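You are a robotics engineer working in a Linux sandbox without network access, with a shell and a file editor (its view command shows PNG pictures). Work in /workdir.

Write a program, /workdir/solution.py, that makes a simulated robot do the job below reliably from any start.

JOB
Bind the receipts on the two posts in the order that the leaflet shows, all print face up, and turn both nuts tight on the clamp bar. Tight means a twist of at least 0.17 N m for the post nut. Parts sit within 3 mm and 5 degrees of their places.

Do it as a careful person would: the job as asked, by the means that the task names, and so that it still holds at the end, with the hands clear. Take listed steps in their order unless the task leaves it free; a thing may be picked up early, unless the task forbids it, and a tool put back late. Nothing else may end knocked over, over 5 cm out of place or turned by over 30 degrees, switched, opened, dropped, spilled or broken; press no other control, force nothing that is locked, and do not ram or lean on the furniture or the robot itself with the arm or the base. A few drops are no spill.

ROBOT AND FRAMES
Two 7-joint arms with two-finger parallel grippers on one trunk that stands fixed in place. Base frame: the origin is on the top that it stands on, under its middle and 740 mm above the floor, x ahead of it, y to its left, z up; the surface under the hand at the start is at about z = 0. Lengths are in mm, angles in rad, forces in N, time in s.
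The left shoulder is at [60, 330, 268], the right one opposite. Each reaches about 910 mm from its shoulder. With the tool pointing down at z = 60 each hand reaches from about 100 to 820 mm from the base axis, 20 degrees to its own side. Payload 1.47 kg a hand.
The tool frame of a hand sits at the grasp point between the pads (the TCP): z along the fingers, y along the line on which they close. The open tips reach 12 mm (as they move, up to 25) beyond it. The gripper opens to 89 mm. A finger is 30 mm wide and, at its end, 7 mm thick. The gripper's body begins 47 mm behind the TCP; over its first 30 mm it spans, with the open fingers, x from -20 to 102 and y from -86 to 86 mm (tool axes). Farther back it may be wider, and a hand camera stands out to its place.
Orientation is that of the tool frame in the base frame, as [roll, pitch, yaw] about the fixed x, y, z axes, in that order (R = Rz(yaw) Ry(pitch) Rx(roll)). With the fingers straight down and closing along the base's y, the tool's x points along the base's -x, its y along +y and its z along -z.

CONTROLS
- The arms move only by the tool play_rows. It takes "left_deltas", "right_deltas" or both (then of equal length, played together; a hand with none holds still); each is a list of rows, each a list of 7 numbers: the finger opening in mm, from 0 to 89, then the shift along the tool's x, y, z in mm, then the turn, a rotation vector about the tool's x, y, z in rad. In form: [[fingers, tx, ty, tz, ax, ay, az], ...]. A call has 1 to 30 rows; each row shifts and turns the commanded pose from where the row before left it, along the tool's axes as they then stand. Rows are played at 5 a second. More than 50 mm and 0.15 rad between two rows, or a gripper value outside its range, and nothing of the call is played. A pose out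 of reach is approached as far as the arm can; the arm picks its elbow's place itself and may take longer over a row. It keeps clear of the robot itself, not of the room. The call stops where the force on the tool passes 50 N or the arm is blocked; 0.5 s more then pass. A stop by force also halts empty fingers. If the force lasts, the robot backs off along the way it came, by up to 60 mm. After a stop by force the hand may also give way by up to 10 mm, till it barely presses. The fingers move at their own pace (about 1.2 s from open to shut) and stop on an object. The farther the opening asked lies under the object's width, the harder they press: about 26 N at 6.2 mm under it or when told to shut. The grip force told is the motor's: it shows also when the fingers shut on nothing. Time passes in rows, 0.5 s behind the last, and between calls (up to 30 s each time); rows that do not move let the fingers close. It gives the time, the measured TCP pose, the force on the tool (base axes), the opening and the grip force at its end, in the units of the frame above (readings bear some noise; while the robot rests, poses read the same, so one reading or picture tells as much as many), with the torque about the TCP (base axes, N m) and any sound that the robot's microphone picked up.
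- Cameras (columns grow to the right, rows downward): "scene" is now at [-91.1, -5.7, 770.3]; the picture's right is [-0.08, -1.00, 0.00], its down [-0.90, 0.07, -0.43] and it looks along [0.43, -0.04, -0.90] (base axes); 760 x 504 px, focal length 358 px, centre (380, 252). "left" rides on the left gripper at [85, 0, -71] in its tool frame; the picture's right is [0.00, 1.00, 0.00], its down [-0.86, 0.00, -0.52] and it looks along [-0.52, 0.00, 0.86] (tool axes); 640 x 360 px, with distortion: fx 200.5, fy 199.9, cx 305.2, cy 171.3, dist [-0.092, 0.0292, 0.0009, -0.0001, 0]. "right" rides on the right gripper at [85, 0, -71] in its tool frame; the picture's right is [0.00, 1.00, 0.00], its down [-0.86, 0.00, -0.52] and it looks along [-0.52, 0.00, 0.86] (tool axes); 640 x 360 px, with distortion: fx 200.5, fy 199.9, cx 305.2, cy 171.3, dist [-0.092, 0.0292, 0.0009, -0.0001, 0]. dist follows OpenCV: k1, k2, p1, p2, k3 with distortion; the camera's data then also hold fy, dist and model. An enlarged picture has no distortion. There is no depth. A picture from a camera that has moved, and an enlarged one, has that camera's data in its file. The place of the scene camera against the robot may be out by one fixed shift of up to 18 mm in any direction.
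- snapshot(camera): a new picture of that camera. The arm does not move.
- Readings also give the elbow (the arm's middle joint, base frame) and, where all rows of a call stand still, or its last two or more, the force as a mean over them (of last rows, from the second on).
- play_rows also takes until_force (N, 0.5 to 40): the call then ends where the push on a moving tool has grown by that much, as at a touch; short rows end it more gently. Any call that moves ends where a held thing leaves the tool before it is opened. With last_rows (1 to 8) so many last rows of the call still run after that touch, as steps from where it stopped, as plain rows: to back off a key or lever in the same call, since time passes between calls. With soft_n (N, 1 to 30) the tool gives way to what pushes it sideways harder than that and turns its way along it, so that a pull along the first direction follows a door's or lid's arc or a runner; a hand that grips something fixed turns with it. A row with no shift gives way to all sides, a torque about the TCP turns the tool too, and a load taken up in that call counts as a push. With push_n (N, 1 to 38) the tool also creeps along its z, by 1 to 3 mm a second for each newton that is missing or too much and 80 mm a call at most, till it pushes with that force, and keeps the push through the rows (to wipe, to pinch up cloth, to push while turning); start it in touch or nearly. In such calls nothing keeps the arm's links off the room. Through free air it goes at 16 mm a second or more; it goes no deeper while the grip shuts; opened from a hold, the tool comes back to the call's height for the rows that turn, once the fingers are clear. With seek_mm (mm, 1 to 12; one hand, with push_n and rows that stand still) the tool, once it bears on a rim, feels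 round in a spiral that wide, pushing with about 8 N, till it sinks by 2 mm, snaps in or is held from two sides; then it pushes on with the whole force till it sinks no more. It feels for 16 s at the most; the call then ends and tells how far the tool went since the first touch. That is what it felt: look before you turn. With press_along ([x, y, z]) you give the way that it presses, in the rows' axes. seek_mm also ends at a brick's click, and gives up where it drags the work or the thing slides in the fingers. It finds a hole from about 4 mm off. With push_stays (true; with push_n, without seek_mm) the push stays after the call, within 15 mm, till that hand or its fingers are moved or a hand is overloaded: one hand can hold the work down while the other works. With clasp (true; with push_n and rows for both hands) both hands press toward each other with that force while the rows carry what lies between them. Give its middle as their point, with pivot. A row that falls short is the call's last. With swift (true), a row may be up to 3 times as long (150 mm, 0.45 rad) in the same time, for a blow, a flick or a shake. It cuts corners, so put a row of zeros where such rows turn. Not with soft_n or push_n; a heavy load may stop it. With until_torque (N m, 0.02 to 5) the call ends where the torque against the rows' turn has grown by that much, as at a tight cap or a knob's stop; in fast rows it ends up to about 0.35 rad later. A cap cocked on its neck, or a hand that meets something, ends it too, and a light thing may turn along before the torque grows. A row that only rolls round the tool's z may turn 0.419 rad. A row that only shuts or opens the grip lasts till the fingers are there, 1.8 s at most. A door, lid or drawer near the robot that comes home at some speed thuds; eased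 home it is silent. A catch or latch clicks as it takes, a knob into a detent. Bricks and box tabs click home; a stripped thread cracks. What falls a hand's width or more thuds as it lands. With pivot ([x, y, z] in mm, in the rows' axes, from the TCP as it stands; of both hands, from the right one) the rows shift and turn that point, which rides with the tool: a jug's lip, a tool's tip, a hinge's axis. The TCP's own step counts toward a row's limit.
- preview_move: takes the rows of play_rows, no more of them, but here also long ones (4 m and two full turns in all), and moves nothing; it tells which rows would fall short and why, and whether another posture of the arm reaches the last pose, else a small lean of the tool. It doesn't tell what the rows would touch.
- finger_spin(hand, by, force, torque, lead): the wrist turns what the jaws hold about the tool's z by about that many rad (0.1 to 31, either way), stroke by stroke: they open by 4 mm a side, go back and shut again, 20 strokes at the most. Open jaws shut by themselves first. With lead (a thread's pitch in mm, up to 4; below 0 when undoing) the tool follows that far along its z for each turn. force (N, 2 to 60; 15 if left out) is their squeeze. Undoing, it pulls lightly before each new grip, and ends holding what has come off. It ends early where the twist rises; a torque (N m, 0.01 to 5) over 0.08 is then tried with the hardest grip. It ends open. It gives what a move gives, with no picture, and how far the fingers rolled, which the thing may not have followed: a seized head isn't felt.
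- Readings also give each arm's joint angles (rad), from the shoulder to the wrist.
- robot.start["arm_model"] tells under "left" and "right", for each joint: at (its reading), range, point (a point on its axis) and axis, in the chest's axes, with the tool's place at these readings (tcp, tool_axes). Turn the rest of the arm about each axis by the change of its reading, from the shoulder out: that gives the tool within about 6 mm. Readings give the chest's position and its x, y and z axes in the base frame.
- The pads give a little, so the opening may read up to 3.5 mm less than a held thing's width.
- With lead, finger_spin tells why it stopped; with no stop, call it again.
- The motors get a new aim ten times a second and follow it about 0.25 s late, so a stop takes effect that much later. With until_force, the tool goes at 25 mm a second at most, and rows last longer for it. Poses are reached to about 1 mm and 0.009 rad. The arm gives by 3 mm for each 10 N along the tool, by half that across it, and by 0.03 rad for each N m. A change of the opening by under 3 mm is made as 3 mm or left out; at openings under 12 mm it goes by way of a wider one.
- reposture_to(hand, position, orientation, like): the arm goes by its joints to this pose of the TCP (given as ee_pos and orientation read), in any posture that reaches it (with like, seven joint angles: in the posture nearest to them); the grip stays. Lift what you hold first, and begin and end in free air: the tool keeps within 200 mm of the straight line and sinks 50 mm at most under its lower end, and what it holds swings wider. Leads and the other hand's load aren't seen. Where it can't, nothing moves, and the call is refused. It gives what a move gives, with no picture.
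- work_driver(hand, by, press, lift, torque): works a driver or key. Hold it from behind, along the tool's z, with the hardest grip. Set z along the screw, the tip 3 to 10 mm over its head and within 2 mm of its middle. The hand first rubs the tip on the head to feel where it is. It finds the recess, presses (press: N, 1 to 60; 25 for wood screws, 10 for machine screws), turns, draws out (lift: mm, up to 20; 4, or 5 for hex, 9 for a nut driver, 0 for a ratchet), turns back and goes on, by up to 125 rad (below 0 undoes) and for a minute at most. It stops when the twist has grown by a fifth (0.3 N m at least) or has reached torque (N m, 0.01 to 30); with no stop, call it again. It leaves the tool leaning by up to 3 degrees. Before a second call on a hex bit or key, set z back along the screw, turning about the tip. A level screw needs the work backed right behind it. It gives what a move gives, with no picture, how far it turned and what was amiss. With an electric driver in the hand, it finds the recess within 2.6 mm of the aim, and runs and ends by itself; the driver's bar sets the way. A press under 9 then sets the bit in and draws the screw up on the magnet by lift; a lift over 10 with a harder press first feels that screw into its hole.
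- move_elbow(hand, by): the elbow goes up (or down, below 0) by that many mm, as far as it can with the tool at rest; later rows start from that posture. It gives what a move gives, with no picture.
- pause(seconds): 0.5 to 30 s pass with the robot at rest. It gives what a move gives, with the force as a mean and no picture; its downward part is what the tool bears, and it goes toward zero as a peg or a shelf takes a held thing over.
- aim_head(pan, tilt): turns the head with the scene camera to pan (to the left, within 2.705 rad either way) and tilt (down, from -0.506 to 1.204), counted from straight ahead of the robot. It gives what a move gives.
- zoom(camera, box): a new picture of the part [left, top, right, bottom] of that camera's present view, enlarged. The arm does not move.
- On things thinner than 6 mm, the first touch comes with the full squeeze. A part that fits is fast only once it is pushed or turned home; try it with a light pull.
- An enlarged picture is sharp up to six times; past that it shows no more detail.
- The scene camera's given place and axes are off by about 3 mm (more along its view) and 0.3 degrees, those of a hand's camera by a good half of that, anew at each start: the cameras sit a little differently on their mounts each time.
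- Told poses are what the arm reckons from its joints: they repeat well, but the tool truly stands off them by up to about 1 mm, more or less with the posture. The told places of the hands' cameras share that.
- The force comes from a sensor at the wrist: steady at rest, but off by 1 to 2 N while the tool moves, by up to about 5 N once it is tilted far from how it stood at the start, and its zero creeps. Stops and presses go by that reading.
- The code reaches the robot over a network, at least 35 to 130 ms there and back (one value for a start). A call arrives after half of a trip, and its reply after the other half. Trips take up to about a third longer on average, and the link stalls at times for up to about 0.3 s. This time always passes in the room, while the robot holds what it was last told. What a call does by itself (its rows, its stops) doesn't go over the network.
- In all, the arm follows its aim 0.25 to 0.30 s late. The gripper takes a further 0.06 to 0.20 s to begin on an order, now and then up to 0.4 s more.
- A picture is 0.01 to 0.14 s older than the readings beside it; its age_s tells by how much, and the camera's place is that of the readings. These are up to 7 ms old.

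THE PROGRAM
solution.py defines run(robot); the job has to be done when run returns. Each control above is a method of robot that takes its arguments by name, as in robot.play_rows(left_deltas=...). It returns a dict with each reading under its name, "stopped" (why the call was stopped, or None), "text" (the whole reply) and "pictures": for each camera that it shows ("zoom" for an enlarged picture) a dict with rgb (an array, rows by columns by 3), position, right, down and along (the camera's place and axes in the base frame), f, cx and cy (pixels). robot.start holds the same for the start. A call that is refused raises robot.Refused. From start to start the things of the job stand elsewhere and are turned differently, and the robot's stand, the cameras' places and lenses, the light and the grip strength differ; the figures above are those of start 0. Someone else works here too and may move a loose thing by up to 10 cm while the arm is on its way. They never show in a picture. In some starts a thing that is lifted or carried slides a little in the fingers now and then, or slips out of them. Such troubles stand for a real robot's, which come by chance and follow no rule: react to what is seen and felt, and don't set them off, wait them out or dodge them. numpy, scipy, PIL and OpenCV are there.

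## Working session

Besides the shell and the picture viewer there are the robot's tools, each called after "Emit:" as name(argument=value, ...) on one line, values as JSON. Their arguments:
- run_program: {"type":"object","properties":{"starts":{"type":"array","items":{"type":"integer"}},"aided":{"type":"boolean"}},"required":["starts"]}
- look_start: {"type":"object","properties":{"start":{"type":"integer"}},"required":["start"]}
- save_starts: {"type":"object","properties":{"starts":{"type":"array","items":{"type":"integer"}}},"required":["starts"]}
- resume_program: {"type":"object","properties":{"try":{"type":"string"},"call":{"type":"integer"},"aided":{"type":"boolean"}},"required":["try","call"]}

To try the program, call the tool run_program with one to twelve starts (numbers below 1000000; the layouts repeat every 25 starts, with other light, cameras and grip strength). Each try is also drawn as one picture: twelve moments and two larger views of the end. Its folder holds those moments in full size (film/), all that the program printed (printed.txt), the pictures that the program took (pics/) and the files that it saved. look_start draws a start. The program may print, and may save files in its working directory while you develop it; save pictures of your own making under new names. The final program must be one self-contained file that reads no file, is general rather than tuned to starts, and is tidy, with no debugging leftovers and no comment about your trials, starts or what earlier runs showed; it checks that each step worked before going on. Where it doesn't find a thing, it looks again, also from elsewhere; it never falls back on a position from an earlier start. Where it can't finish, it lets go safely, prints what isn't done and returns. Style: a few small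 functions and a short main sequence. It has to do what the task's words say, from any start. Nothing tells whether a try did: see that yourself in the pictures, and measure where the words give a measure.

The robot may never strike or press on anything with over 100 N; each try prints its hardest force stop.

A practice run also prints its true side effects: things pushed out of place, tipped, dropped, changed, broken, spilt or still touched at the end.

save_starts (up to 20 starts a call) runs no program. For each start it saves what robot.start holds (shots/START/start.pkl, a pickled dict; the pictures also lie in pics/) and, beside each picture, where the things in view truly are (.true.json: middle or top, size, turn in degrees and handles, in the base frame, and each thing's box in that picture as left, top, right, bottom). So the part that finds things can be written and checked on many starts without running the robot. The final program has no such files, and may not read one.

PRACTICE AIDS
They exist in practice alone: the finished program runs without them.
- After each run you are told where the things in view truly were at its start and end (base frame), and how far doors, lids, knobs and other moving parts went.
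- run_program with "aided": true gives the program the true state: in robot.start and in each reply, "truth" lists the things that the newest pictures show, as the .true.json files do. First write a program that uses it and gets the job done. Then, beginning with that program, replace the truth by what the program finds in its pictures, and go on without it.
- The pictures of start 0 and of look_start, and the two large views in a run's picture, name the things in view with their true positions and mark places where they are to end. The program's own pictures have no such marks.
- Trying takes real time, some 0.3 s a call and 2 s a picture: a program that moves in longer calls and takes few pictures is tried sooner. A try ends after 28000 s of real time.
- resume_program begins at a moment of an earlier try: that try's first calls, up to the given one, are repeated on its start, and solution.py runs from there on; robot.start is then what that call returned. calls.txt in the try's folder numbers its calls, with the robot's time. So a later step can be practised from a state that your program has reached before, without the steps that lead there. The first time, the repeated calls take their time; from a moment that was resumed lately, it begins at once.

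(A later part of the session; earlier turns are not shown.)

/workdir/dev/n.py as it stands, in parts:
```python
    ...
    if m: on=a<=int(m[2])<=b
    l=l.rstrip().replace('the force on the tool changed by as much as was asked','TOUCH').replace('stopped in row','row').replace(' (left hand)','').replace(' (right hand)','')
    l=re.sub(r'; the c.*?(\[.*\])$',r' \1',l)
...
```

Emit:
run_program(starts=[301,302,306,308,311,312,315,316,319,322,323,324])

```text
start 301: the program ran to its end; ended at 1858 s after 1287 calls; force stops 0; side effects: none; picture: runs/061_start301/film.png
truly, at the start (base frame, mm): binder back middle [351.0, -122.0, 44.0], turned -85.0 degrees; receipt wad middle [388.0, 88.0, 6.0], turned -100.0 degrees; tab divider middle [279.0, -296.0, 13.0], turned -94.0 degrees; receipt wad middle [159.0, 152.0, 6.0], turned -178.0 degrees; tab divider middle [449.0, -306.0, 13.0], turned -94.0 degrees; receipt wad middle [484.0, 111.0, 6.0], turned -87.0 degrees; tab divider middle [194.0, -290.0, 13.0], turned -94.0 degrees; receipt wad middle [295.0, 155.0, 6.0], turned -100.0 degrees; tab divider middle [364.0, -301.0, 13.0], turned -94.0 degrees; binder cover middle [370.0, 40.0, 14.0], turned -19.0 degrees; clamp bar middle [221.0, -28.0, 5.0], turned -37.0 degrees; post nut middle [198.0, 71.0, 8.0], turned 76.0 degrees; post nut middle [258.0, -115.0, 8.0], turned -63.0 degrees; divider rest middle [322.0, -291.0, 6.0], turned -94.0 degrees; leaflet middle [627.0, -107.0, 133.0], turned -90.0 degrees; cover rest middle [475.0, -90.0, 6.0], turned -90.0 degrees
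truly, at the end (base frame, mm): binder back middle [350.0, -110.0, 44.0], turned -95.0 degrees; receipt wad middle [351.0, -105.0, 15.0], turned -95.0 degrees; tab divider middle [350.0, -111.0, 21.0], turned -95.0 degrees; receipt wad middle [350.0, -104.0, 28.0], turned -95.0 degrees; tab divider middle [350.0, -111.0, 35.0], turned -95.0 degrees; receipt wad middle [350.0, -105.0, 42.0], turned -95.0 degrees; tab divider middle [350.0, -111.0, 48.0], turned -95.0 degrees; receipt wad middle [351.0, -104.0, 55.0], turned -95.0 degrees; tab divider middle [349.0, -112.0, 62.0], turned -95.0 degrees; binder cover middle [351.0, -104.0, 64.0], turned -95.0 degrees; clamp bar middle [365.0, -105.0, 70.0], turned -95.0 degrees; post nut middle [362.0, -145.0, 82.0], turned -126.0 degrees; post nut middle [369.0, -66.0, 82.0], turned 57.0 degrees; ribbon cassette middle [230.0, 430.0, 16.0], turned -90.0 degrees; printer body middle [330.0, 570.0, 34.0], turned -90.0 degrees; print head middle [305.0, 405.0, 6.0], turned -90.0 degrees
Setback: the nut does not lie in its seat
Setback: the nut does not go onto the posts
Setback: the nut does not go onto the posts
Done: the receipts are bound and both nuts are tight.
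end: robot time 1858, calls 1287, cpu 255

start 302: the program ran to its end; ended at 1139 s after 877 calls; force stops 0; side effects: none; picture: runs/061_start302/film.png
truly, at the start (base frame, mm): binder back middle [305.0, -153.0, 44.0], turned -82.0 degrees; receipt wad middle [364.0, 18.0, 6.0], turned -95.0 degrees; tab divider middle [273.0, -384.0, 13.0], turned -93.0 degrees; receipt wad middle [117.0, 149.0, 6.0], turned -175.0 degrees; tab divider middle [442.0, -393.0, 13.0], turned -93.0 degrees; receipt wad middle [458.0, 101.0, 6.0], turned -86.0 degrees; tab divider middle [188.0, -380.0, 13.0], turned -93.0 degrees; receipt wad middle [279.0, 28.0, 6.0], turned -98.0 degrees; tab divider middle [357.0, -389.0, 13.0], turned -93.0 degrees; binder cover middle [303.0, 16.0, 14.0], turned -82.0 degrees; clamp bar middle [93.0, -146.0, 5.0], turned -149.0 degrees; post nut middle [214.0, -111.0, 8.0], turned -170.0 degrees; post nut middle [171.0, 21.0, 8.0], turned -59.0 degrees; divider rest middle [316.0, -380.0, 6.0], turned -93.0 degrees; cover rest middle [475.0, -140.0, 6.0], turned -90.0 degrees; leaflet middle [629.0, -140.0, 133.0], turned -90.0 degrees
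truly, at the end (base frame, mm): binder back middle [300.0, -153.0, 44.0], turned -86.0 degrees; receipt wad middle [299.0, -147.0, 15.0], turned -86.0 degrees; tab divider middle [301.0, -154.0, 21.0], turned -86.0 degrees; receipt wad middle [299.0, -147.0, 28.0], turned -86.0 degrees; tab divider middle [301.0, -155.0, 35.0], turned -86.0 degrees; receipt wad middle [299.0, -147.0, 42.0], turned -86.0 degrees; tab divider middle [300.0, -154.0, 48.0], turned -86.0 degrees; receipt wad middle [300.0, -147.0, 55.0], turned -86.0 degrees; tab divider middle [300.0, -154.0, 62.0], turned -85.0 degrees; binder cover middle [299.0, -146.0, 64.0], turned -86.0 degrees; clamp bar middle [315.0, -145.0, 70.0], turned 94.0 degrees; post nut middle [312.0, -106.0, 82.0], turned -145.0 degrees; post nut middle [318.0, -186.0, 82.0], turned 103.0 degrees; printer body middle [330.0, 520.0, 34.0], turned -90.0 degrees; ribbon cassette middle [230.0, 380.0, 16.0], turned -90.0 degrees; platen roller middle [240.0, 690.0, 19.0], turned -90.0 degrees
Done: the receipts are bound and both nuts are tight.
end: robot time 1139, calls 877, cpu 110

start 306: the program ran to its end; ended at 1274 s after 990 calls; force stops 0; side effects: none; picture: runs/061_start306/film.png
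truly, at the start (base frame, mm): binder back middle [302.0, -19.0, 44.0], turned 94.0 degrees; receipt wad middle [388.0, 203.0, 6.0], turned -85.0 degrees; tab divider middle [261.0, -278.0, 13.0], turned -97.0 degrees; receipt wad middle [149.0, -61.0, 6.0], turned -76.0 degrees; tab divider middle [430.0, -299.0, 13.0], turned -97.0 degrees; receipt wad middle [481.0, 145.0, 6.0], turned -89.0 degrees; tab divider middle [177.0, -268.0, 13.0], turned -97.0 degrees; receipt wad middle [210.0, 131.0, 6.0], turned -84.0 degrees; tab divider middle [346.0, -289.0, 13.0], turned -97.0 degrees; binder cover middle [250.0, -290.0, 15.0], turned -85.0 degrees; clamp bar middle [385.0, 45.0, 5.0], turned -104.0 degrees; post nut middle [264.0, 265.0, 8.0], turned 116.0 degrees; post nut middle [86.0, 119.0, 8.0], turned -162.0 degrees; leaflet middle [625.0, -51.0, 133.0], turned -91.0 degrees; cover rest middle [475.0, -40.0, 6.0], turned -90.0 degrees; divider rest middle [305.0, -276.0, 6.0], turned -97.0 degrees
truly, at the end (base frame, mm): binder back middle [302.0, -18.0, 44.0], turned 90.0 degrees; receipt wad middle [302.0, -23.0, 15.0], turned 89.0 degrees; tab divider middle [303.0, -17.0, 22.0], turned 90.0 degrees; receipt wad middle [302.0, -24.0, 28.0], turned 90.0 degrees; tab divider middle [302.0, -16.0, 35.0], turned 90.0 degrees; receipt wad middle [303.0, -24.0, 42.0], turned 90.0 degrees; tab divider middle [303.0, -16.0, 48.0], turned 90.0 degrees; receipt wad middle [303.0, -23.0, 55.0], turned 90.0 degrees; tab divider middle [302.0, -17.0, 62.0], turned 90.0 degrees; binder cover middle [303.0, -24.0, 64.0], turned 90.0 degrees; clamp bar middle [287.0, -24.0, 70.0], turned -90.0 degrees; post nut middle [287.0, 16.0, 82.0], turned -48.0 degrees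; post nut middle [287.0, -64.0, 82.0], turned -93.0 degrees; ribbon cassette middle [230.0, 480.0, 16.0], turned -90.0 degrees; print head middle [305.0, 455.0, 6.0], turned -90.0 degrees; printer body middle [330.0, 620.0, 34.0], turned -90.0 degrees
Done: the receipts are bound and both nuts are tight.
end: robot time 1274, calls 990, cpu 109

start 308: the program ran to its end; ended at 1283 s after 941 calls; force stops 0; side effects: none; picture: runs/061_start308/film.png
truly, at the start (base frame, mm): binder back middle [240.0, -14.0, 44.0], turned 38.0 degrees; receipt wad middle [343.0, 233.0, 6.0], turned -92.0 degrees; tab divider middle [261.0, -208.0, 13.0], turned -90.0 degrees; receipt wad middle [227.0, 169.0, 6.0], turned -171.0 degrees; tab divider middle [431.0, -209.0, 13.0], turned -90.0 degrees; receipt wad middle [427.0, 210.0, 6.0], turned -89.0 degrees; tab divider middle [176.0, -208.0, 13.0], turned -90.0 degrees; receipt wad middle [84.0, 197.0, 6.0], turned 106.0 degrees; tab divider middle [346.0, -209.0, 13.0], turned -90.0 degrees; binder cover middle [385.0, -98.0, 14.0], turned 78.0 degrees; clamp bar middle [318.0, 101.0, 5.0], turned 5.0 degrees; post nut middle [118.0, -22.0, 8.0], turned -91.0 degrees; post nut middle [23.0, -134.0, 8.0], turned -2.0 degrees; cover rest middle [425.0, 10.0, 6.0], turned -90.0 degrees; leaflet middle [582.0, -2.0, 133.0], turned -92.0 degrees; divider rest middle [304.0, -201.0, 6.0], turned -90.0 degrees
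truly, at the end (base frame, mm): binder back middle [242.0, -17.0, 44.0], turned 36.0 degrees; receipt wad middle [238.0, -21.0, 15.0], turned 36.0 degrees; tab divider middle [244.0, -17.0, 21.0], turned 36.0 degrees; receipt wad middle [237.0, -22.0, 28.0], turned 36.0 degrees; tab divider middle [243.0, -18.0, 35.0], turned 36.0 degrees; receipt wad middle [237.0, -21.0, 42.0], turned 36.0 degrees; tab divider middle [243.0, -17.0, 48.0], turned 36.0 degrees; receipt wad middle [237.0, -22.0, 55.0], turned 36.0 degrees; tab divider middle [243.0, -18.0, 62.0], turned 36.0 degrees; binder cover middle [237.0, -22.0, 64.0], turned 36.0 degrees; clamp bar middle [228.0, -9.0, 70.0], turned -144.0 degrees; post nut middle [261.0, 15.0, 82.0], turned 94.0 degrees; post nut middle [196.0, -32.0, 82.0], turned -114.0 degrees; ribbon cassette middle [180.0, 530.0, 16.0], turned -90.0 degrees; print head middle [255.0, 505.0, 6.0], turned -90.0 degrees; thumb nut middle [180.0, 445.0, 8.0], turned -90.0 degrees
Setback: the yellow wad slipped out
Done: the receipts are bound and both nuts are tight.
end: robot time 1283, calls 941, cpu 123

start 311: the program ran to its end; ended at 1182 s after 895 calls; force stops 0; side effects: none; picture: runs/061_start311/film.png
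truly, at the start (base frame, mm): binder back middle [292.0, -57.0, 44.0], turned -91.0 degrees; receipt wad middle [392.0, 160.0, 6.0], turned -88.0 degrees; tab divider middle [305.0, -244.0, 13.0], turned -95.0 degrees; receipt wad middle [177.0, 135.0, 6.0], turned -60.0 degrees; tab divider middle [474.0, -257.0, 13.0], turned -95.0 degrees; receipt wad middle [479.0, 151.0, 6.0], turned -93.0 degrees; tab divider middle [220.0, -237.0, 13.0], turned -95.0 degrees; receipt wad middle [307.0, 160.0, 6.0], turned -91.0 degrees; tab divider middle [390.0, -250.0, 13.0], turned -95.0 degrees; binder cover middle [353.0, 118.0, 14.0], turned -58.0 degrees; clamp bar middle [180.0, -37.0, 5.0], turned -108.0 degrees; post nut middle [401.0, -11.0, 8.0], turned 25.0 degrees; post nut middle [217.0, -357.0, 8.0], turned -160.0 degrees; cover rest middle [475.0, -40.0, 6.0], turned -90.0 degrees; leaflet middle [629.0, -40.0, 133.0], turned -90.0 degrees; divider rest middle [348.0, -240.0, 6.0], turned -95.0 degrees
truly, at the end (base frame, mm): binder back middle [279.0, -50.0, 44.0], turned -84.0 degrees; receipt wad middle [278.0, -43.0, 15.0], turned -84.0 degrees; tab divider middle [279.0, -50.0, 21.0], turned -84.0 degrees; receipt wad middle [278.0, -43.0, 28.0], turned -84.0 degrees; tab divider middle [280.0, -50.0, 35.0], turned -85.0 degrees; receipt wad middle [278.0, -43.0, 42.0], turned -84.0 degrees; tab divider middle [279.0, -50.0, 48.0], turned -84.0 degrees; receipt wad middle [279.0, -44.0, 55.0], turned -84.0 degrees; tab divider middle [279.0, -51.0, 62.0], turned -84.0 degrees; binder cover middle [278.0, -44.0, 64.0], turned -84.0 degrees; clamp bar middle [294.0, -42.0, 70.0], turned -84.0 degrees; post nut middle [290.0, -3.0, 82.0], turned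 -178.0 degrees; post nut middle [298.0, -82.0, 82.0], turned -20.0 degrees; ribbon cassette middle [230.0, 480.0, 16.0], turned -90.0 degrees; thumb nut middle [230.0, 395.0, 8.0], turned -90.0 degrees; print head middle [305.0, 455.0, 6.0], turned -90.0 degrees
Done: the receipts are bound and both nuts are tight.
end: robot time 1182, calls 895, cpu 132

start 312: the program ran to its end; ended at 1604 s after 1249 calls; force stops 0; side effects: none; picture: runs/061_start312/film.png
truly, at the start (base frame, mm): binder back middle [317.0, -342.0, 44.0], turned -85.0 degrees; receipt wad middle [390.0, -122.0, 6.0], turned -92.0 degrees; tab divider middle [169.0, -552.0, 13.0], turned -111.0 degrees; receipt wad middle [111.0, -149.0, 6.0], turned 86.0 degrees; tab divider middle [328.0, -613.0, 13.0], turned -111.0 degrees; receipt wad middle [473.0, -134.0, 6.0], turned 88.0 degrees; tab divider middle [90.0, -521.0, 13.0], turned -111.0 degrees; receipt wad middle [231.0, -105.0, 6.0], turned -61.0 degrees; tab divider middle [248.0, -582.0, 13.0], turned -111.0 degrees; binder cover middle [161.0, -476.0, 15.0], turned -26.0 degrees; clamp bar middle [401.0, -309.0, 5.0], turned -88.0 degrees; post nut middle [155.0, -330.0, 8.0], turned 178.0 degrees; post nut middle [225.0, -309.0, 8.0], turned 95.0 degrees; rubber band carton middle [532.0, -10.0, 13.0], turned -93.0 degrees; roll hood middle [415.0, 140.0, 25.0], turned -90.0 degrees; index tab carton middle [598.0, -50.0, 20.0], turned -86.0 degrees
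truly, at the end (base frame, mm): binder back middle [364.0, 28.0, 44.0], turned -21.0 degrees; receipt wad middle [359.0, 30.0, 15.0], turned -20.0 degrees; tab divider middle [365.0, 28.0, 22.0], turned -20.0 degrees; receipt wad middle [359.0, 30.0, 28.0], turned -20.0 degrees; tab divider middle [366.0, 28.0, 35.0], turned -20.0 degrees; receipt wad middle [358.0, 30.0, 42.0], turned -20.0 degrees; tab divider middle [365.0, 28.0, 48.0], turned -20.0 degrees; receipt wad middle [359.0, 30.0, 55.0], turned -20.0 degrees; tab divider middle [366.0, 28.0, 62.0], turned -21.0 degrees; binder cover middle [358.0, 30.0, 64.0], turned -21.0 degrees; clamp bar middle [364.0, 44.0, 70.0], turned 160.0 degrees; post nut middle [402.0, 31.0, 82.0], turned -14.0 degrees; post nut middle [327.0, 59.0, 82.0], turned -58.0 degrees; platen roller middle [239.0, 490.0, 19.0], turned -90.0 degrees; divider rest middle [212.0, -561.0, 6.0], turned -111.0 degrees; roller rest middle [240.0, 490.0, 11.0], turned -90.0 degrees
Setback: the nut had to be put right first
Setback: the nut could not be gripped
Setback: the nut could not be gripped
Setback: the nut could not be gripped
Setback: the nut could not be gripped
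Setback: the nut could not be gripped
Setback: the nut could not be gripped
Done: the receipts are bound and both nuts are tight.
end: robot time 1604, calls 1249, cpu 231

start 315: the program ran to its end; ended at 1138 s after 853 calls; force stops 0; side effects: none; picture: runs/061_start315/film.png
truly, at the start (base frame, mm): binder back middle [323.0, -72.0, 44.0], turned -88.0 degrees; receipt wad middle [384.0, 121.0, 6.0], turned -95.0 degrees; tab divider middle [307.0, -252.0, 13.0], turned -90.0 degrees; receipt wad middle [229.0, -76.0, 6.0], turned 95.0 degrees; tab divider middle [477.0, -252.0, 13.0], turned -90.0 degrees; receipt wad middle [471.0, 105.0, 6.0], turned -99.0 degrees; tab divider middle [222.0, -252.0, 13.0], turned -90.0 degrees; receipt wad middle [269.0, 182.0, 6.0], turned -70.0 degrees; tab divider middle [392.0, -252.0, 13.0], turned -90.0 degrees; binder cover middle [256.0, 191.0, 14.0], turned 68.0 degrees; clamp bar middle [399.0, -93.0, 5.0], turned -76.0 degrees; post nut middle [155.0, -41.0, 8.0], turned -92.0 degrees; post nut middle [116.0, -141.0, 8.0], turned -90.0 degrees; leaflet middle [635.0, -34.0, 133.0], turned -91.0 degrees; cover rest middle [475.0, -40.0, 6.0], turned -90.0 degrees; divider rest middle [350.0, -245.0, 6.0], turned -90.0 degrees
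truly, at the end (base frame, mm): binder back middle [318.0, -70.0, 44.0], turned -87.0 degrees; receipt wad middle [317.0, -64.0, 15.0], turned -87.0 degrees; tab divider middle [318.0, -71.0, 22.0], turned -87.0 degrees; receipt wad middle [317.0, -64.0, 28.0], turned -87.0 degrees; tab divider middle [318.0, -71.0, 35.0], turned -87.0 degrees; receipt wad middle [318.0, -64.0, 42.0], turned -87.0 degrees; tab divider middle [318.0, -71.0, 48.0], turned -86.0 degrees; receipt wad middle [317.0, -65.0, 55.0], turned -86.0 degrees; tab divider middle [317.0, -71.0, 62.0], turned -87.0 degrees; binder cover middle [318.0, -65.0, 64.0], turned -87.0 degrees; clamp bar middle [333.0, -63.0, 70.0], turned -86.0 degrees; post nut middle [331.0, -24.0, 82.0], turned 27.0 degrees; post nut middle [335.0, -103.0, 82.0], turned 55.0 degrees; ribbon cassette middle [230.0, 480.0, 16.0], turned -90.0 degrees; print head middle [305.0, 455.0, 6.0], turned -90.0 degrees; printer body middle [330.0, 620.0, 34.0], turned -90.0 degrees
Done: the receipts are bound and both nuts are tight.
end: robot time 1138, calls 853, cpu 102

start 316: the program ran to its end; ended at 1280 s after 966 calls; force stops 0; side effects: none; picture: runs/061_start316/film.png
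truly, at the start (base frame, mm): binder back middle [305.0, 31.0, 44.0], turned 83.0 degrees; receipt wad middle [345.0, 228.0, 6.0], turned -94.0 degrees; tab divider middle [251.0, -177.0, 13.0], turned -96.0 degrees; receipt wad middle [112.0, 136.0, 6.0], turned -92.0 degrees; tab divider middle [420.0, -196.0, 13.0], turned -96.0 degrees; receipt wad middle [425.0, 200.0, 6.0], turned -87.0 degrees; tab divider middle [166.0, -168.0, 13.0], turned -96.0 degrees; receipt wad middle [239.0, 233.0, 6.0], turned -85.0 degrees; tab divider middle [335.0, -187.0, 13.0], turned -96.0 degrees; binder cover middle [426.0, -260.0, 15.0], turned -167.0 degrees; clamp bar middle [204.0, 21.0, 5.0], turned -112.0 degrees; post nut middle [111.0, 6.0, 8.0], turned -43.0 degrees; post nut middle [90.0, -186.0, 8.0], turned 60.0 degrees; leaflet middle [579.0, 10.0, 133.0], turned -90.0 degrees; cover rest middle [425.0, 10.0, 6.0], turned -90.0 degrees; index tab carton middle [548.0, 300.0, 20.0], turned -86.0 degrees
truly, at the end (base frame, mm): binder back middle [296.0, 34.0, 44.0], turned 82.0 degrees; receipt wad middle [295.0, 27.0, 15.0], turned 83.0 degrees; tab divider middle [296.0, 35.0, 22.0], turned 83.0 degrees; receipt wad middle [295.0, 28.0, 28.0], turned 83.0 degrees; tab divider middle [296.0, 35.0, 35.0], turned 83.0 degrees; receipt wad middle [295.0, 28.0, 42.0], turned 83.0 degrees; tab divider middle [295.0, 35.0, 48.0], turned 83.0 degrees; receipt wad middle [295.0, 28.0, 55.0], turned 83.0 degrees; tab divider middle [296.0, 35.0, 62.0], turned 83.0 degrees; binder cover middle [294.0, 28.0, 64.0], turned 83.0 degrees; clamp bar middle [280.0, 30.0, 70.0], turned -98.0 degrees; post nut middle [285.0, 70.0, 82.0], turned 150.0 degrees; post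 nut middle [274.0, -10.0, 82.0], turned -141.0 degrees; print head middle [255.0, 505.0, 6.0], turned -90.0 degrees; roll hood middle [365.0, 490.0, 25.0], turned -90.0 degrees; printer body middle [280.0, 670.0, 34.0], turned -90.0 degrees
Setback: the nut had to be put right first
Done: the receipts are bound and both nuts are tight.
end: robot time 1280, calls 966, cpu 141

start 319: the program ran to its end; ended at 1335 s after 1064 calls; force stops 0; side effects: none; picture: runs/061_start319/film.png
truly, at the start (base frame, mm): binder back middle [274.0, -63.0, 44.0], turned -64.0 degrees; receipt wad middle [404.0, 151.0, 6.0], turned -92.0 degrees; tab divider middle [307.0, -302.0, 13.0], turned -90.0 degrees; receipt wad middle [81.0, 128.0, 6.0], turned 62.0 degrees; tab divider middle [477.0, -302.0, 13.0], turned -90.0 degrees; receipt wad middle [482.0, 89.0, 6.0], turned -88.0 degrees; tab divider middle [222.0, -302.0, 13.0], turned -90.0 degrees; receipt wad middle [253.0, 115.0, 6.0], turned -79.0 degrees; tab divider middle [392.0, -302.0, 13.0], turned -90.0 degrees; binder cover middle [427.0, -293.0, 15.0], turned -16.0 degrees; clamp bar middle [101.0, -36.0, 5.0], turned -88.0 degrees; post nut middle [154.0, -231.0, 8.0], turned -143.0 degrees; post nut middle [159.0, -57.0, 8.0], turned -51.0 degrees; leaflet middle [629.0, -73.0, 133.0], turned -90.0 degrees; cover rest middle [475.0, -90.0, 6.0], turned -90.0 degrees; index tab carton middle [598.0, 200.0, 20.0], turned -86.0 degrees
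truly, at the end (base frame, mm): binder back middle [271.0, -59.0, 44.0], turned -65.0 degrees; receipt wad middle [269.0, -54.0, 15.0], turned -65.0 degrees; tab divider middle [272.0, -60.0, 22.0], turned -65.0 degrees; receipt wad middle [269.0, -54.0, 28.0], turned -65.0 degrees; tab divider middle [272.0, -60.0, 35.0], turned -65.0 degrees; receipt wad middle [268.0, -54.0, 42.0], turned -65.0 degrees; tab divider middle [271.0, -60.0, 48.0], turned -65.0 degrees; receipt wad middle [268.0, -53.0, 55.0], turned -65.0 degrees; tab divider middle [271.0, -60.0, 62.0], turned -65.0 degrees; binder cover middle [268.0, -53.0, 64.0], turned -65.0 degrees; clamp bar middle [282.0, -47.0, 70.0], turned -65.0 degrees; post nut middle [266.0, -11.0, 82.0], turned -25.0 degrees; post nut middle [299.0, -83.0, 82.0], turned 79.0 degrees; ribbon cassette middle [230.0, 430.0, 16.0], turned -90.0 degrees; printer body middle [330.0, 570.0, 34.0], turned -90.0 degrees; print head middle [305.0, 405.0, 6.0], turned -90.0 degrees
Setback: the right hand was stopped on its way
Setback: the nut had to be put right first
Done: the receipts are bound and both nuts are tight.
end: robot time 1335, calls 1064, cpu 180

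start 322: the program ran to its end; ended at 1595 s after 1031 calls; force stops 0; side effects: rb rest was pushed out of place; picture: runs/061_start322/film.png
truly, at the start (base frame, mm): binder back middle [295.0, 33.0, 44.0], turned 101.0 degrees; receipt wad middle [340.0, 200.0, 6.0], turned -83.0 degrees; tab divider middle [239.0, -218.0, 13.0], turned -95.0 degrees; receipt wad middle [104.0, 147.0, 6.0], turned 115.0 degrees; tab divider middle [409.0, -232.0, 13.0], turned -95.0 degrees; receipt wad middle [434.0, 201.0, 6.0], turned -97.0 degrees; tab divider middle [155.0, -210.0, 13.0], turned -95.0 degrees; receipt wad middle [224.0, 252.0, 6.0], turned -86.0 degrees; tab divider middle [324.0, -225.0, 13.0], turned -95.0 degrees; binder cover middle [325.0, -291.0, 15.0], turned -145.0 degrees; clamp bar middle [365.0, -95.0, 5.0], turned 19.0 degrees; post nut middle [260.0, 157.0, 8.0], turned -85.0 degrees; post nut middle [83.0, -73.0, 8.0], turned 52.0 degrees; cover rest middle [425.0, 10.0, 6.0], turned -90.0 degrees; leaflet middle [584.0, 22.0, 133.0], turned -90.0 degrees; divider rest middle [283.0, -214.0, 6.0], turned -95.0 degrees
truly, at the end (base frame, mm): binder back middle [292.0, 35.0, 44.0], turned 96.0 degrees; receipt wad middle [292.0, 29.0, 15.0], turned 96.0 degrees; tab divider middle [292.0, 36.0, 22.0], turned 96.0 degrees; receipt wad middle [293.0, 29.0, 28.0], turned 96.0 degrees; tab divider middle [292.0, 36.0, 35.0], turned 96.0 degrees; receipt wad middle [294.0, 29.0, 42.0], turned 96.0 degrees; tab divider middle [292.0, 36.0, 48.0], turned 96.0 degrees; receipt wad middle [293.0, 29.0, 55.0], turned 96.0 degrees; tab divider middle [293.0, 36.0, 62.0], turned 96.0 degrees; binder cover middle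 [293.0, 29.0, 64.0], turned 96.0 degrees; clamp bar middle [278.0, 28.0, 70.0], turned 96.0 degrees; post nut middle [282.0, -13.0, 82.0], turned -12.0 degrees; post nut middle [273.0, 67.0, 82.0], turned 144.0 degrees; ribbon cassette middle [180.0, 530.0, 16.0], turned -90.0 degrees; print head middle [255.0, 505.0, 6.0], turned -90.0 degrees; thumb nut middle [180.0, 445.0, 8.0], turned -90.0 degrees
Setback: the purple divider is not in the hand as it should be
Setback: the purple divider had to be put right first
Setback: the cover slipped out
Setback: something is in the way beside the binder
Done: the receipts are bound and both nuts are tight.
end: robot time 1595, calls 1031, cpu 348

start 323: the program ran to its end; ended at 1293 s after 968 calls; force stops 0; side effects: none; picture: runs/061_start323/film.png
truly, at the start (base frame, mm): binder back middle [325.0, -19.0, 44.0], turned -88.0 degrees; receipt wad middle [314.0, 166.0, 6.0], turned -34.0 degrees; tab divider middle [307.0, -209.0, 13.0], turned -92.0 degrees; receipt wad middle [139.0, -16.0, 6.0], turned 153.0 degrees; tab divider middle [477.0, -214.0, 13.0], turned -92.0 degrees; receipt wad middle [459.0, 128.0, 6.0], turned -69.0 degrees; tab divider middle [222.0, -207.0, 13.0], turned -92.0 degrees; receipt wad middle [110.0, 207.0, 6.0], turned -2.0 degrees; tab divider middle [392.0, -212.0, 13.0], turned -92.0 degrees; binder cover middle [149.0, -32.0, 14.0], turned -154.0 degrees; clamp bar middle [395.0, -57.0, 5.0], turned -83.0 degrees; post nut middle [136.0, 78.0, 8.0], turned -143.0 degrees; post nut middle [153.0, -223.0, 8.0], turned -179.0 degrees; leaflet middle [629.0, -40.0, 133.0], turned -90.0 degrees; divider rest middle [350.0, -203.0, 6.0], turned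 -92.0 degrees; cover rest middle [475.0, -40.0, 6.0], turned -90.0 degrees
truly, at the end (base frame, mm): binder back middle [317.0, -11.0, 44.0], turned -84.0 degrees; receipt wad middle [316.0, -5.0, 15.0], turned -84.0 degrees; tab divider middle [318.0, -12.0, 22.0], turned -84.0 degrees; receipt wad middle [316.0, -5.0, 28.0], turned -84.0 degrees; tab divider middle [317.0, -12.0, 35.0], turned -84.0 degrees; receipt wad middle [317.0, -5.0, 42.0], turned -83.0 degrees; tab divider middle [317.0, -12.0, 48.0], turned -83.0 degrees; receipt wad middle [317.0, -5.0, 55.0], turned -83.0 degrees; tab divider middle [317.0, -12.0, 62.0], turned -84.0 degrees; binder cover middle [317.0, -5.0, 64.0], turned -84.0 degrees; clamp bar middle [332.0, -3.0, 70.0], turned -84.0 degrees; post nut middle [336.0, -43.0, 82.0], turned 6.0 degrees; post nut middle [328.0, 37.0, 82.0], turned -9.0 degrees; ribbon cassette middle [230.0, 480.0, 16.0], turned -90.0 degrees; print head middle [305.0, 455.0, 6.0], turned -90.0 degrees; printer body middle [330.0, 620.0, 34.0], turned -90.0 degrees
Setback: the nut had to be put right first
Setback: something is in the way beside the binder
Done: the receipts are bound and both nuts are tight.
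end: robot time 1293, calls 968, cpu 163

start 324: the program ran to its end; ended at 1376 s after 1063 calls; force stops 0; side effects: none; picture: runs/061_start324/film.png
truly, at the start (base frame, mm): binder back middle [334.0, -267.0, 44.0], turned 0.0 degrees; receipt wad middle [382.0, -25.0, 6.0], turned -93.0 degrees; tab divider middle [267.0, -475.0, 13.0], turned -93.0 degrees; receipt wad middle [227.0, -72.0, 6.0], turned -104.0 degrees; tab divider middle [437.0, -484.0, 13.0], turned -93.0 degrees; receipt wad middle [483.0, -85.0, 6.0], turned -95.0 degrees; tab divider middle [182.0, -471.0, 13.0], turned -93.0 degrees; receipt wad middle [96.0, -169.0, 6.0], turned 147.0 degrees; tab divider middle [352.0, -480.0, 13.0], turned -93.0 degrees; binder cover middle [376.0, -453.0, 15.0], turned -139.0 degrees; clamp bar middle [395.0, -372.0, 9.0], turned -176.0 degrees; post nut middle [317.0, -160.0, 8.0], turned 167.0 degrees; post nut middle [378.0, -150.0, 8.0], turned 33.0 degrees; divider rest middle [310.0, -471.0, 6.0], turned -93.0 degrees; rubber band carton middle [532.0, 90.0, 13.0], turned -93.0 degrees; cover rest middle [475.0, -240.0, 6.0], turned -90.0 degrees
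truly, at the end (base frame, mm): binder back middle [335.0, -266.0, 44.0], turned -6.0 degrees; receipt wad middle [328.0, -264.0, 15.0], turned -6.0 degrees; tab divider middle [336.0, -265.0, 21.0], turned -6.0 degrees; receipt wad middle [329.0, -266.0, 28.0], turned -6.0 degrees; tab divider middle [336.0, -266.0, 35.0], turned -6.0 degrees; receipt wad middle [328.0, -265.0, 42.0], turned -6.0 degrees; tab divider middle [336.0, -265.0, 48.0], turned -6.0 degrees; receipt wad middle [328.0, -266.0, 55.0], turned -7.0 degrees; tab divider middle [336.0, -267.0, 62.0], turned -6.0 degrees; binder cover middle [328.0, -265.0, 64.0], turned -6.0 degrees; clamp bar middle [331.0, -250.0, 70.0], turned 174.0 degrees; post nut middle [291.0, -245.0, 82.0], turned -86.0 degrees; post nut middle [370.0, -254.0, 82.0], turned -180.0 degrees; platen roller middle [240.0, 590.0, 19.0], turned -90.0 degrees; roller rest middle [240.0, 590.0, 11.0], turned -90.0 degrees; divider rest middle [310.0, -471.0, 6.0], turned -93.0 degrees
Setback: the clamp bar had to be put right first
Setback: the clamp bar had to be put right first
Setback: the clamp bar had to be put right first
Setback: the clamp bar had to be put right first
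Done: the receipts are bound and both nuts are tight.
end: robot time 1376, calls 1063, cpu 146
```

```bash
cd /workdir; grep -n "Setback" runs/061_start322/notes.txt; cat runs/061_start322/printed.txt | tail -5; awk '/take purple/ && !f {f=1} f{print} /take clamp/ && f{exit}' runs/061_start322/notes.txt | grep -v "pinpoint\|posts \[\|resync\|sink" | cut -c1-170 | sed 's/stopped in row//; s/(right hand): the//;s/(left hand): the//' | head -120
```

```text
183:Setback: the purple divider is not in the hand as it should be
217:Setback: the purple divider had to be put right first
271:Setback: the cover slipped out
436:Setback: something is in the way beside the binder
Setback: the purple divider had to be put right first
Setback: the cover slipped out
Setback: something is in the way beside the binder
Done: the receipts are bound and both nuts are tight.
end: robot time 1595, calls 1031, cpu 348
 470 #388 take purple divider [325.5 -219.1 29.7 y84.9 t0.1] short 0 [ 0.85 -0.29 -0.43] tips 8.06 width 54.80
 478 #394 in hand [0.9 1. ] [-0.6 -0.1 -0.0 y0.0 t0.4] 110
 478 #395 examine blue wad flat 0.92 [294.9 27.1 61.3 y99.8 t1.2] [] 111
 481 #399   ! right [295.1 26.7 119.8 y-80.3 t0.4] w 48.00 F [1.2, -0.1, 0.5]  5  held thing left the tool; the commanded pose is now the [
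 481 #400 in hand [0.36 0.19] [-0.6 0.3 2.4 y-0.2 t0.4] 115
Setback: the purple divider is not in the hand as it should be
 489 #405 survey blue wad 116
 489 #406 examine blue wad flat 1.00 [288.5 26.7 49.5 y99.7 t0.1] [] 117
 494 #409 examine blue wad flat 1.00 [294.8 27.4 61.1 y99.6 t0.1] [] 118
 497 #413 examine purple divider flat 0.77 [331.1 6.3 64.4 y99.5 t0.1] [] 120
 497 #415 lies at purple divider [0.47] [0.1 1.1 -0.1 y0.1 t0.0] 122
 497 #416 examine purple divider flat 0.75 [336.2 11.3 58.9 y-80.3 t0.1] [] 123
 497 #416 on posts purple divider [-22.9 -38.4 -5.4 y0.2 t0.0]
 504 #419 survey purple divider 124
 504 #420 examine purple divider flat 0.50 None ['0.50 [358.7 43.3 6.5 y97.8 t23.8]'] 125
 504 #421 examine purple divider flat 0.50 None ['0.45 [327.6 17.8 79.0 y-81.4 t6.2]'] 126
 504 #422 examine purple divider flat 0.50 None ['0.50 [327.9 17.5 78.6 y-81.0 t5.9]'] 127
 504 #423 examine purple divider flat 0.50 None ['0.45 [341.0 19.5 56.8 y-89.8 t16.3]'] 128
 504 #424 survey purple divider 129
 504 #425 examine purple divider flat 0.50 None ['0.50 [359.2 43.3 5.6 y97.7 t23.8]'] 130
 504 #426 examine purple divider flat 0.50 None ['0.50 [328.6 17.1 77.7 y-80.6 t5.8]'] 131
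 504 #427 examine purple divider flat 0.50 None ['0.40 [368.3 16.8 17.7 y-80.4 t28.4]'] 132
 504 #428 examine purple divider flat 0.50 None ['0.55 [362.9 17.2 21.7 y-81.6 t2.9]'] 133
 604 #430 survey purple divider 134
 607 #432 survey purple divider 135
 607 #433 examine purple divider flat 0.75 [376.6 51.9 -8.5 y99.6 t0.0] [] 136
 607 #434 examine purple divider flat 0.69 [376.5 52.0 -8.6 y99.6 t0.0] [] 137
 607 #435 examine purple divider flat 0.75 [376.6 52.0 -8.7 y99.6 t0.0] [] 138
 607 #436 examine purple divider flat 0.75 [376.5 52.0 -8.7 y99.6 t0.0] [] 139
 650 #439 examine purple divider flat 0.87 [377.4 44.0 9.7 y100.0 t13.6] [] 140
 668 #442 spots [354.0 214.0 1.5 y157.5 t0.0] [285.0 247.0 1.5 y157.5 t0.0] [345.0 286.0 1.5 y90.0 t0.0] [135.0 112.0 1.5 y0.0 t0.0] [339.0 358.0 1.5 y0.0 t0.0]
 668 #443 spots [354.0 214.0 1.5 y157.5 t0.0] [285.0 247.0 1.5 y157.5 t0.0] [345.0 286.0 1.5 y90.0 t0.0] [135.0 112.0 1.5 y0.0 t0.0] [339.0 358.0 1.5 y0.0 t0.0]
 668 #445 choose left [ 5.76 14.    0.25] 1.65
 678 #448   ! left [386.3 55.4 37.3 y-29.8 t14.4] w 0.00 F [0.1, -0.2, 0.5]  19  force on the tool changed by as much as was asked; the  []
 678 #448 drag purple divider [377.4 44.0 9.7 y100.0 t13.6] [-13.62  99.07] short -1.54
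 684 #450 dragged [373.1 154.5 36.3 y-29.9 t14.4]
Setback: the purple divider had to be put right first
 690 #455 survey blue wad 143
 690 #456 examine blue wad flat 1.00 [288.6 26.7 49.4 y99.7 t0.1] [] 144
 696 #459 examine blue wad flat 1.00 [294.9 27.2 61.0 y99.5 t0.1] [] 145
 698 #463 examine purple divider flat 0.88 [335.4 116.1 49.4 y112.0 t0.1] [] 147
 704 #467 survey purple divider 149
 704 #468 examine purple divider flat 0.59 [329.6 128.8 57.2 y113.5 t2.6] [] 150
 721 #471 examine purple divider flat 0.52 [382.7 146.3 40.3 y111.9 t61.2] [] 151
 721 #473 choose left [3.14 0.   0.65] 5.81
 737 #475 examine purple divider flat 0.50 None ['0.69 [400.2 150.8 10.0 y-66.8 t54.9]'] 152
 747 #478 survey purple divider 153
 747 #479 examine purple divider flat 0.59 [329.7 128.8 57.0 y113.4 t2.5] [] 154
 747 #480 examine purple divider flat 0.61 [365.8 136.8 -1.7 y112.3 t11.9] [] 155
 747 #481 examine purple divider flat 0.61 [365.6 136.7 -1.5 y112.3 t11.7] [] 156
 747 #482 examine purple divider flat 0.59 [360.2 135.1 7.6 y113.9 t10.2] [] 157
 794 #485 examine purple divider flat 0.54 [383.3 145.6 41.5 y111.9 t61.7] [] 158
 794 #487 choose left [3.14 0.   0.65] 5.85
 808 #489 examine purple divider flat 0.50 None ['0.67 [399.9 148.7 8.3 y-65.3 t54.6]'] 159
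 818 #492 examine purple divider flat 0.90 [372.7 137.6 7.6 y112.3 t13.6] [] 160
 818 #494 choose left [3.14 0.   0.25] 0.98
 821 #496 examine purple divider flat 1.00 [371.9 137.3 7.6 y111.9 t13.6] [] 161
 833 #502 take purple divider [364.8 140.1 30.6 y-71.6 t19.3] short 0 [ 1.26 -0.13 -0.66] tips 0.78 width 54.40
 838 #508 in hand [0.95 1.  ] [-0.6 0.7 1.2 y1.3 t0.7] 162
 838 #509 examine blue wad flat 1.00 [292.8 28.1 60.0 y99.5 t0.1] [] 163
 841 #514 in hand [0.93 1.  ] [0.1 -0.0 -0.0 y-0.0 t0.3] 167
 846 #521 engage: left -0.29
 846 #522 in hand [0.93 0.66] [0.1 -0.0 0.4 y-0.1 t2.0] 170
 850 #526   ! left [294.7 33.1 93.6 y-81.5 t14.4] w 54.80 F [-0.3, 0.6, 0.9]  2  force on the tool changed by as much as was asked; the c []
 850 #526 lower: left 3.71
 851 #527   ! left [294.8 32.9 93.6 y-81.5 t14.4] w 54.80 F [-0.6, 0.6, 1.0]  2  force on the tool changed by as much as was asked; the c []
 851 #527 pushed: left 3.71
 856 #528   ! left [293.6 32.7 85.5 y-81.4 t14.4] w 54.80 F [-0.5, 0.4, 1.3]  3 (left hand): it sank and bears again, or is held from two sides; the comm ['
 856 #528 sought: left -4.39
 860 #533 examine purple divider flat 1.00 [294.1 27.4 62.9 y99.4 t0.0] [] 171
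 860 #535 lies at purple divider [0.96] [0.0 0.9 0.3 y-0.0 t0.0] 173
 866 #538 survey cover 174
 866 #539 examine cover flat 0.98 [163.9 -22.7 -7.2 y90.3 t0.1] [] 175
 866 #541 choose right [0.   0.   0.25] 0.84
 872 #543 examine cover flat 1.00 [170.9 -21.5 2.8 y90.1 t0.0] [] 176
 888 #553 take cover [170.9 -26.9 24.5 y90.1 t14.4] short 0 [ 1.29 -0.25 -1.97] tips 1.94 width 56.40
 889 #554   ! right [170.4 -31.2 44.0 y90.4 t14.6] w 47.60 F [0.0, -0.6, 0.1]  3  held thing left the tool; the commanded pose is now the [
Setback: the cover slipped out
 896 #559 survey purple divider 177
 896 #560 examine purple divider flat 0.99 [288.3 27.0 50.8 y99.7 t0.1] [] 178
 901 #563 examine purple divider flat 1.00 [294.2 27.2 63.5 y99.5 t0.1] [] 179
 904 #567 examine cover flat 0.50 None ['0.81 [292.7 27.2 60.2 y99.5 t6.7]'] 181
 904 #569 lies at cover [0.43] [0.9 0.5 0.1 y-0.1 t0.0] 183
 904 #570 examine cover flat 0.50 None ['0.81 [292.7 27.3 60.3 y99.5 t6.6]'] 184
 909 #573 survey cover 185
 909 #574 examine cover flat 0.98 [160.4 -23.0 -7.6 y90.1 t0.1] [] 186
 916 #577 examine cover flat 1.00 [167.8 -21.9 2.8 y90.0 t0.1] [] 187
 916 #579 choose right [  0.   -20.     0.25] 1.60
 919 #581 examine cover flat 1.00 [167.6 -22.4 2.6 y90.0 t0.1] [] 188
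 929 #586 take cover [167.6 -47.7 24.3 y90.0 t14.3] short 0 [ 0.36  0.28 -1.25] tips 0.93 width 56.80
 934 #592 in hand [0.99 1.   1.  ] [0.1 -0.2 0.3 y0.3 t0.3] 189
 934 #593 examine purple divider flat 1.00 [295.0 27.5 62.9 y99.4 t0.1] [] 190
 937 #598 in hand [1.   0.81 1.  ] [-0.1 -0.0 0.0 y-0.0 t0.3] 194
 942 #605 engage: left -0.73
 942 #606 in hand [0.96 0.56 1.  ] [-0.0 0.0 -0.6 y-0.0 t0.2] 197
 946 #610 lower: left -1.03
 951 #615 examine cover flat 0.99 [295.3 27.3 66.1 y99.5 t0.0] [] 198
 951 #617 lies at cover [0.99] [-0.2 -0.2 -0.5 y-0.0 t0.0] 200
 957 #620 survey clamp bar 201
 957 #621 examine clamp bar flat 1.00 [359.6 -96.7 -3.5 y18.8 t0.0] [] 202
 957 #623 choose right [0 0 0] 0.99
 962 #625 examine clamp bar flat 1.00 [364.8 -95.9 7.7 y18.6 t0.0] [] 203
 972 #630 take clamp bar [364.8 -95.9 25.8 y18.6 t0.0] short 0 [ 0.29 -0.1  -0.62] tips 1.25 width 18.00
```

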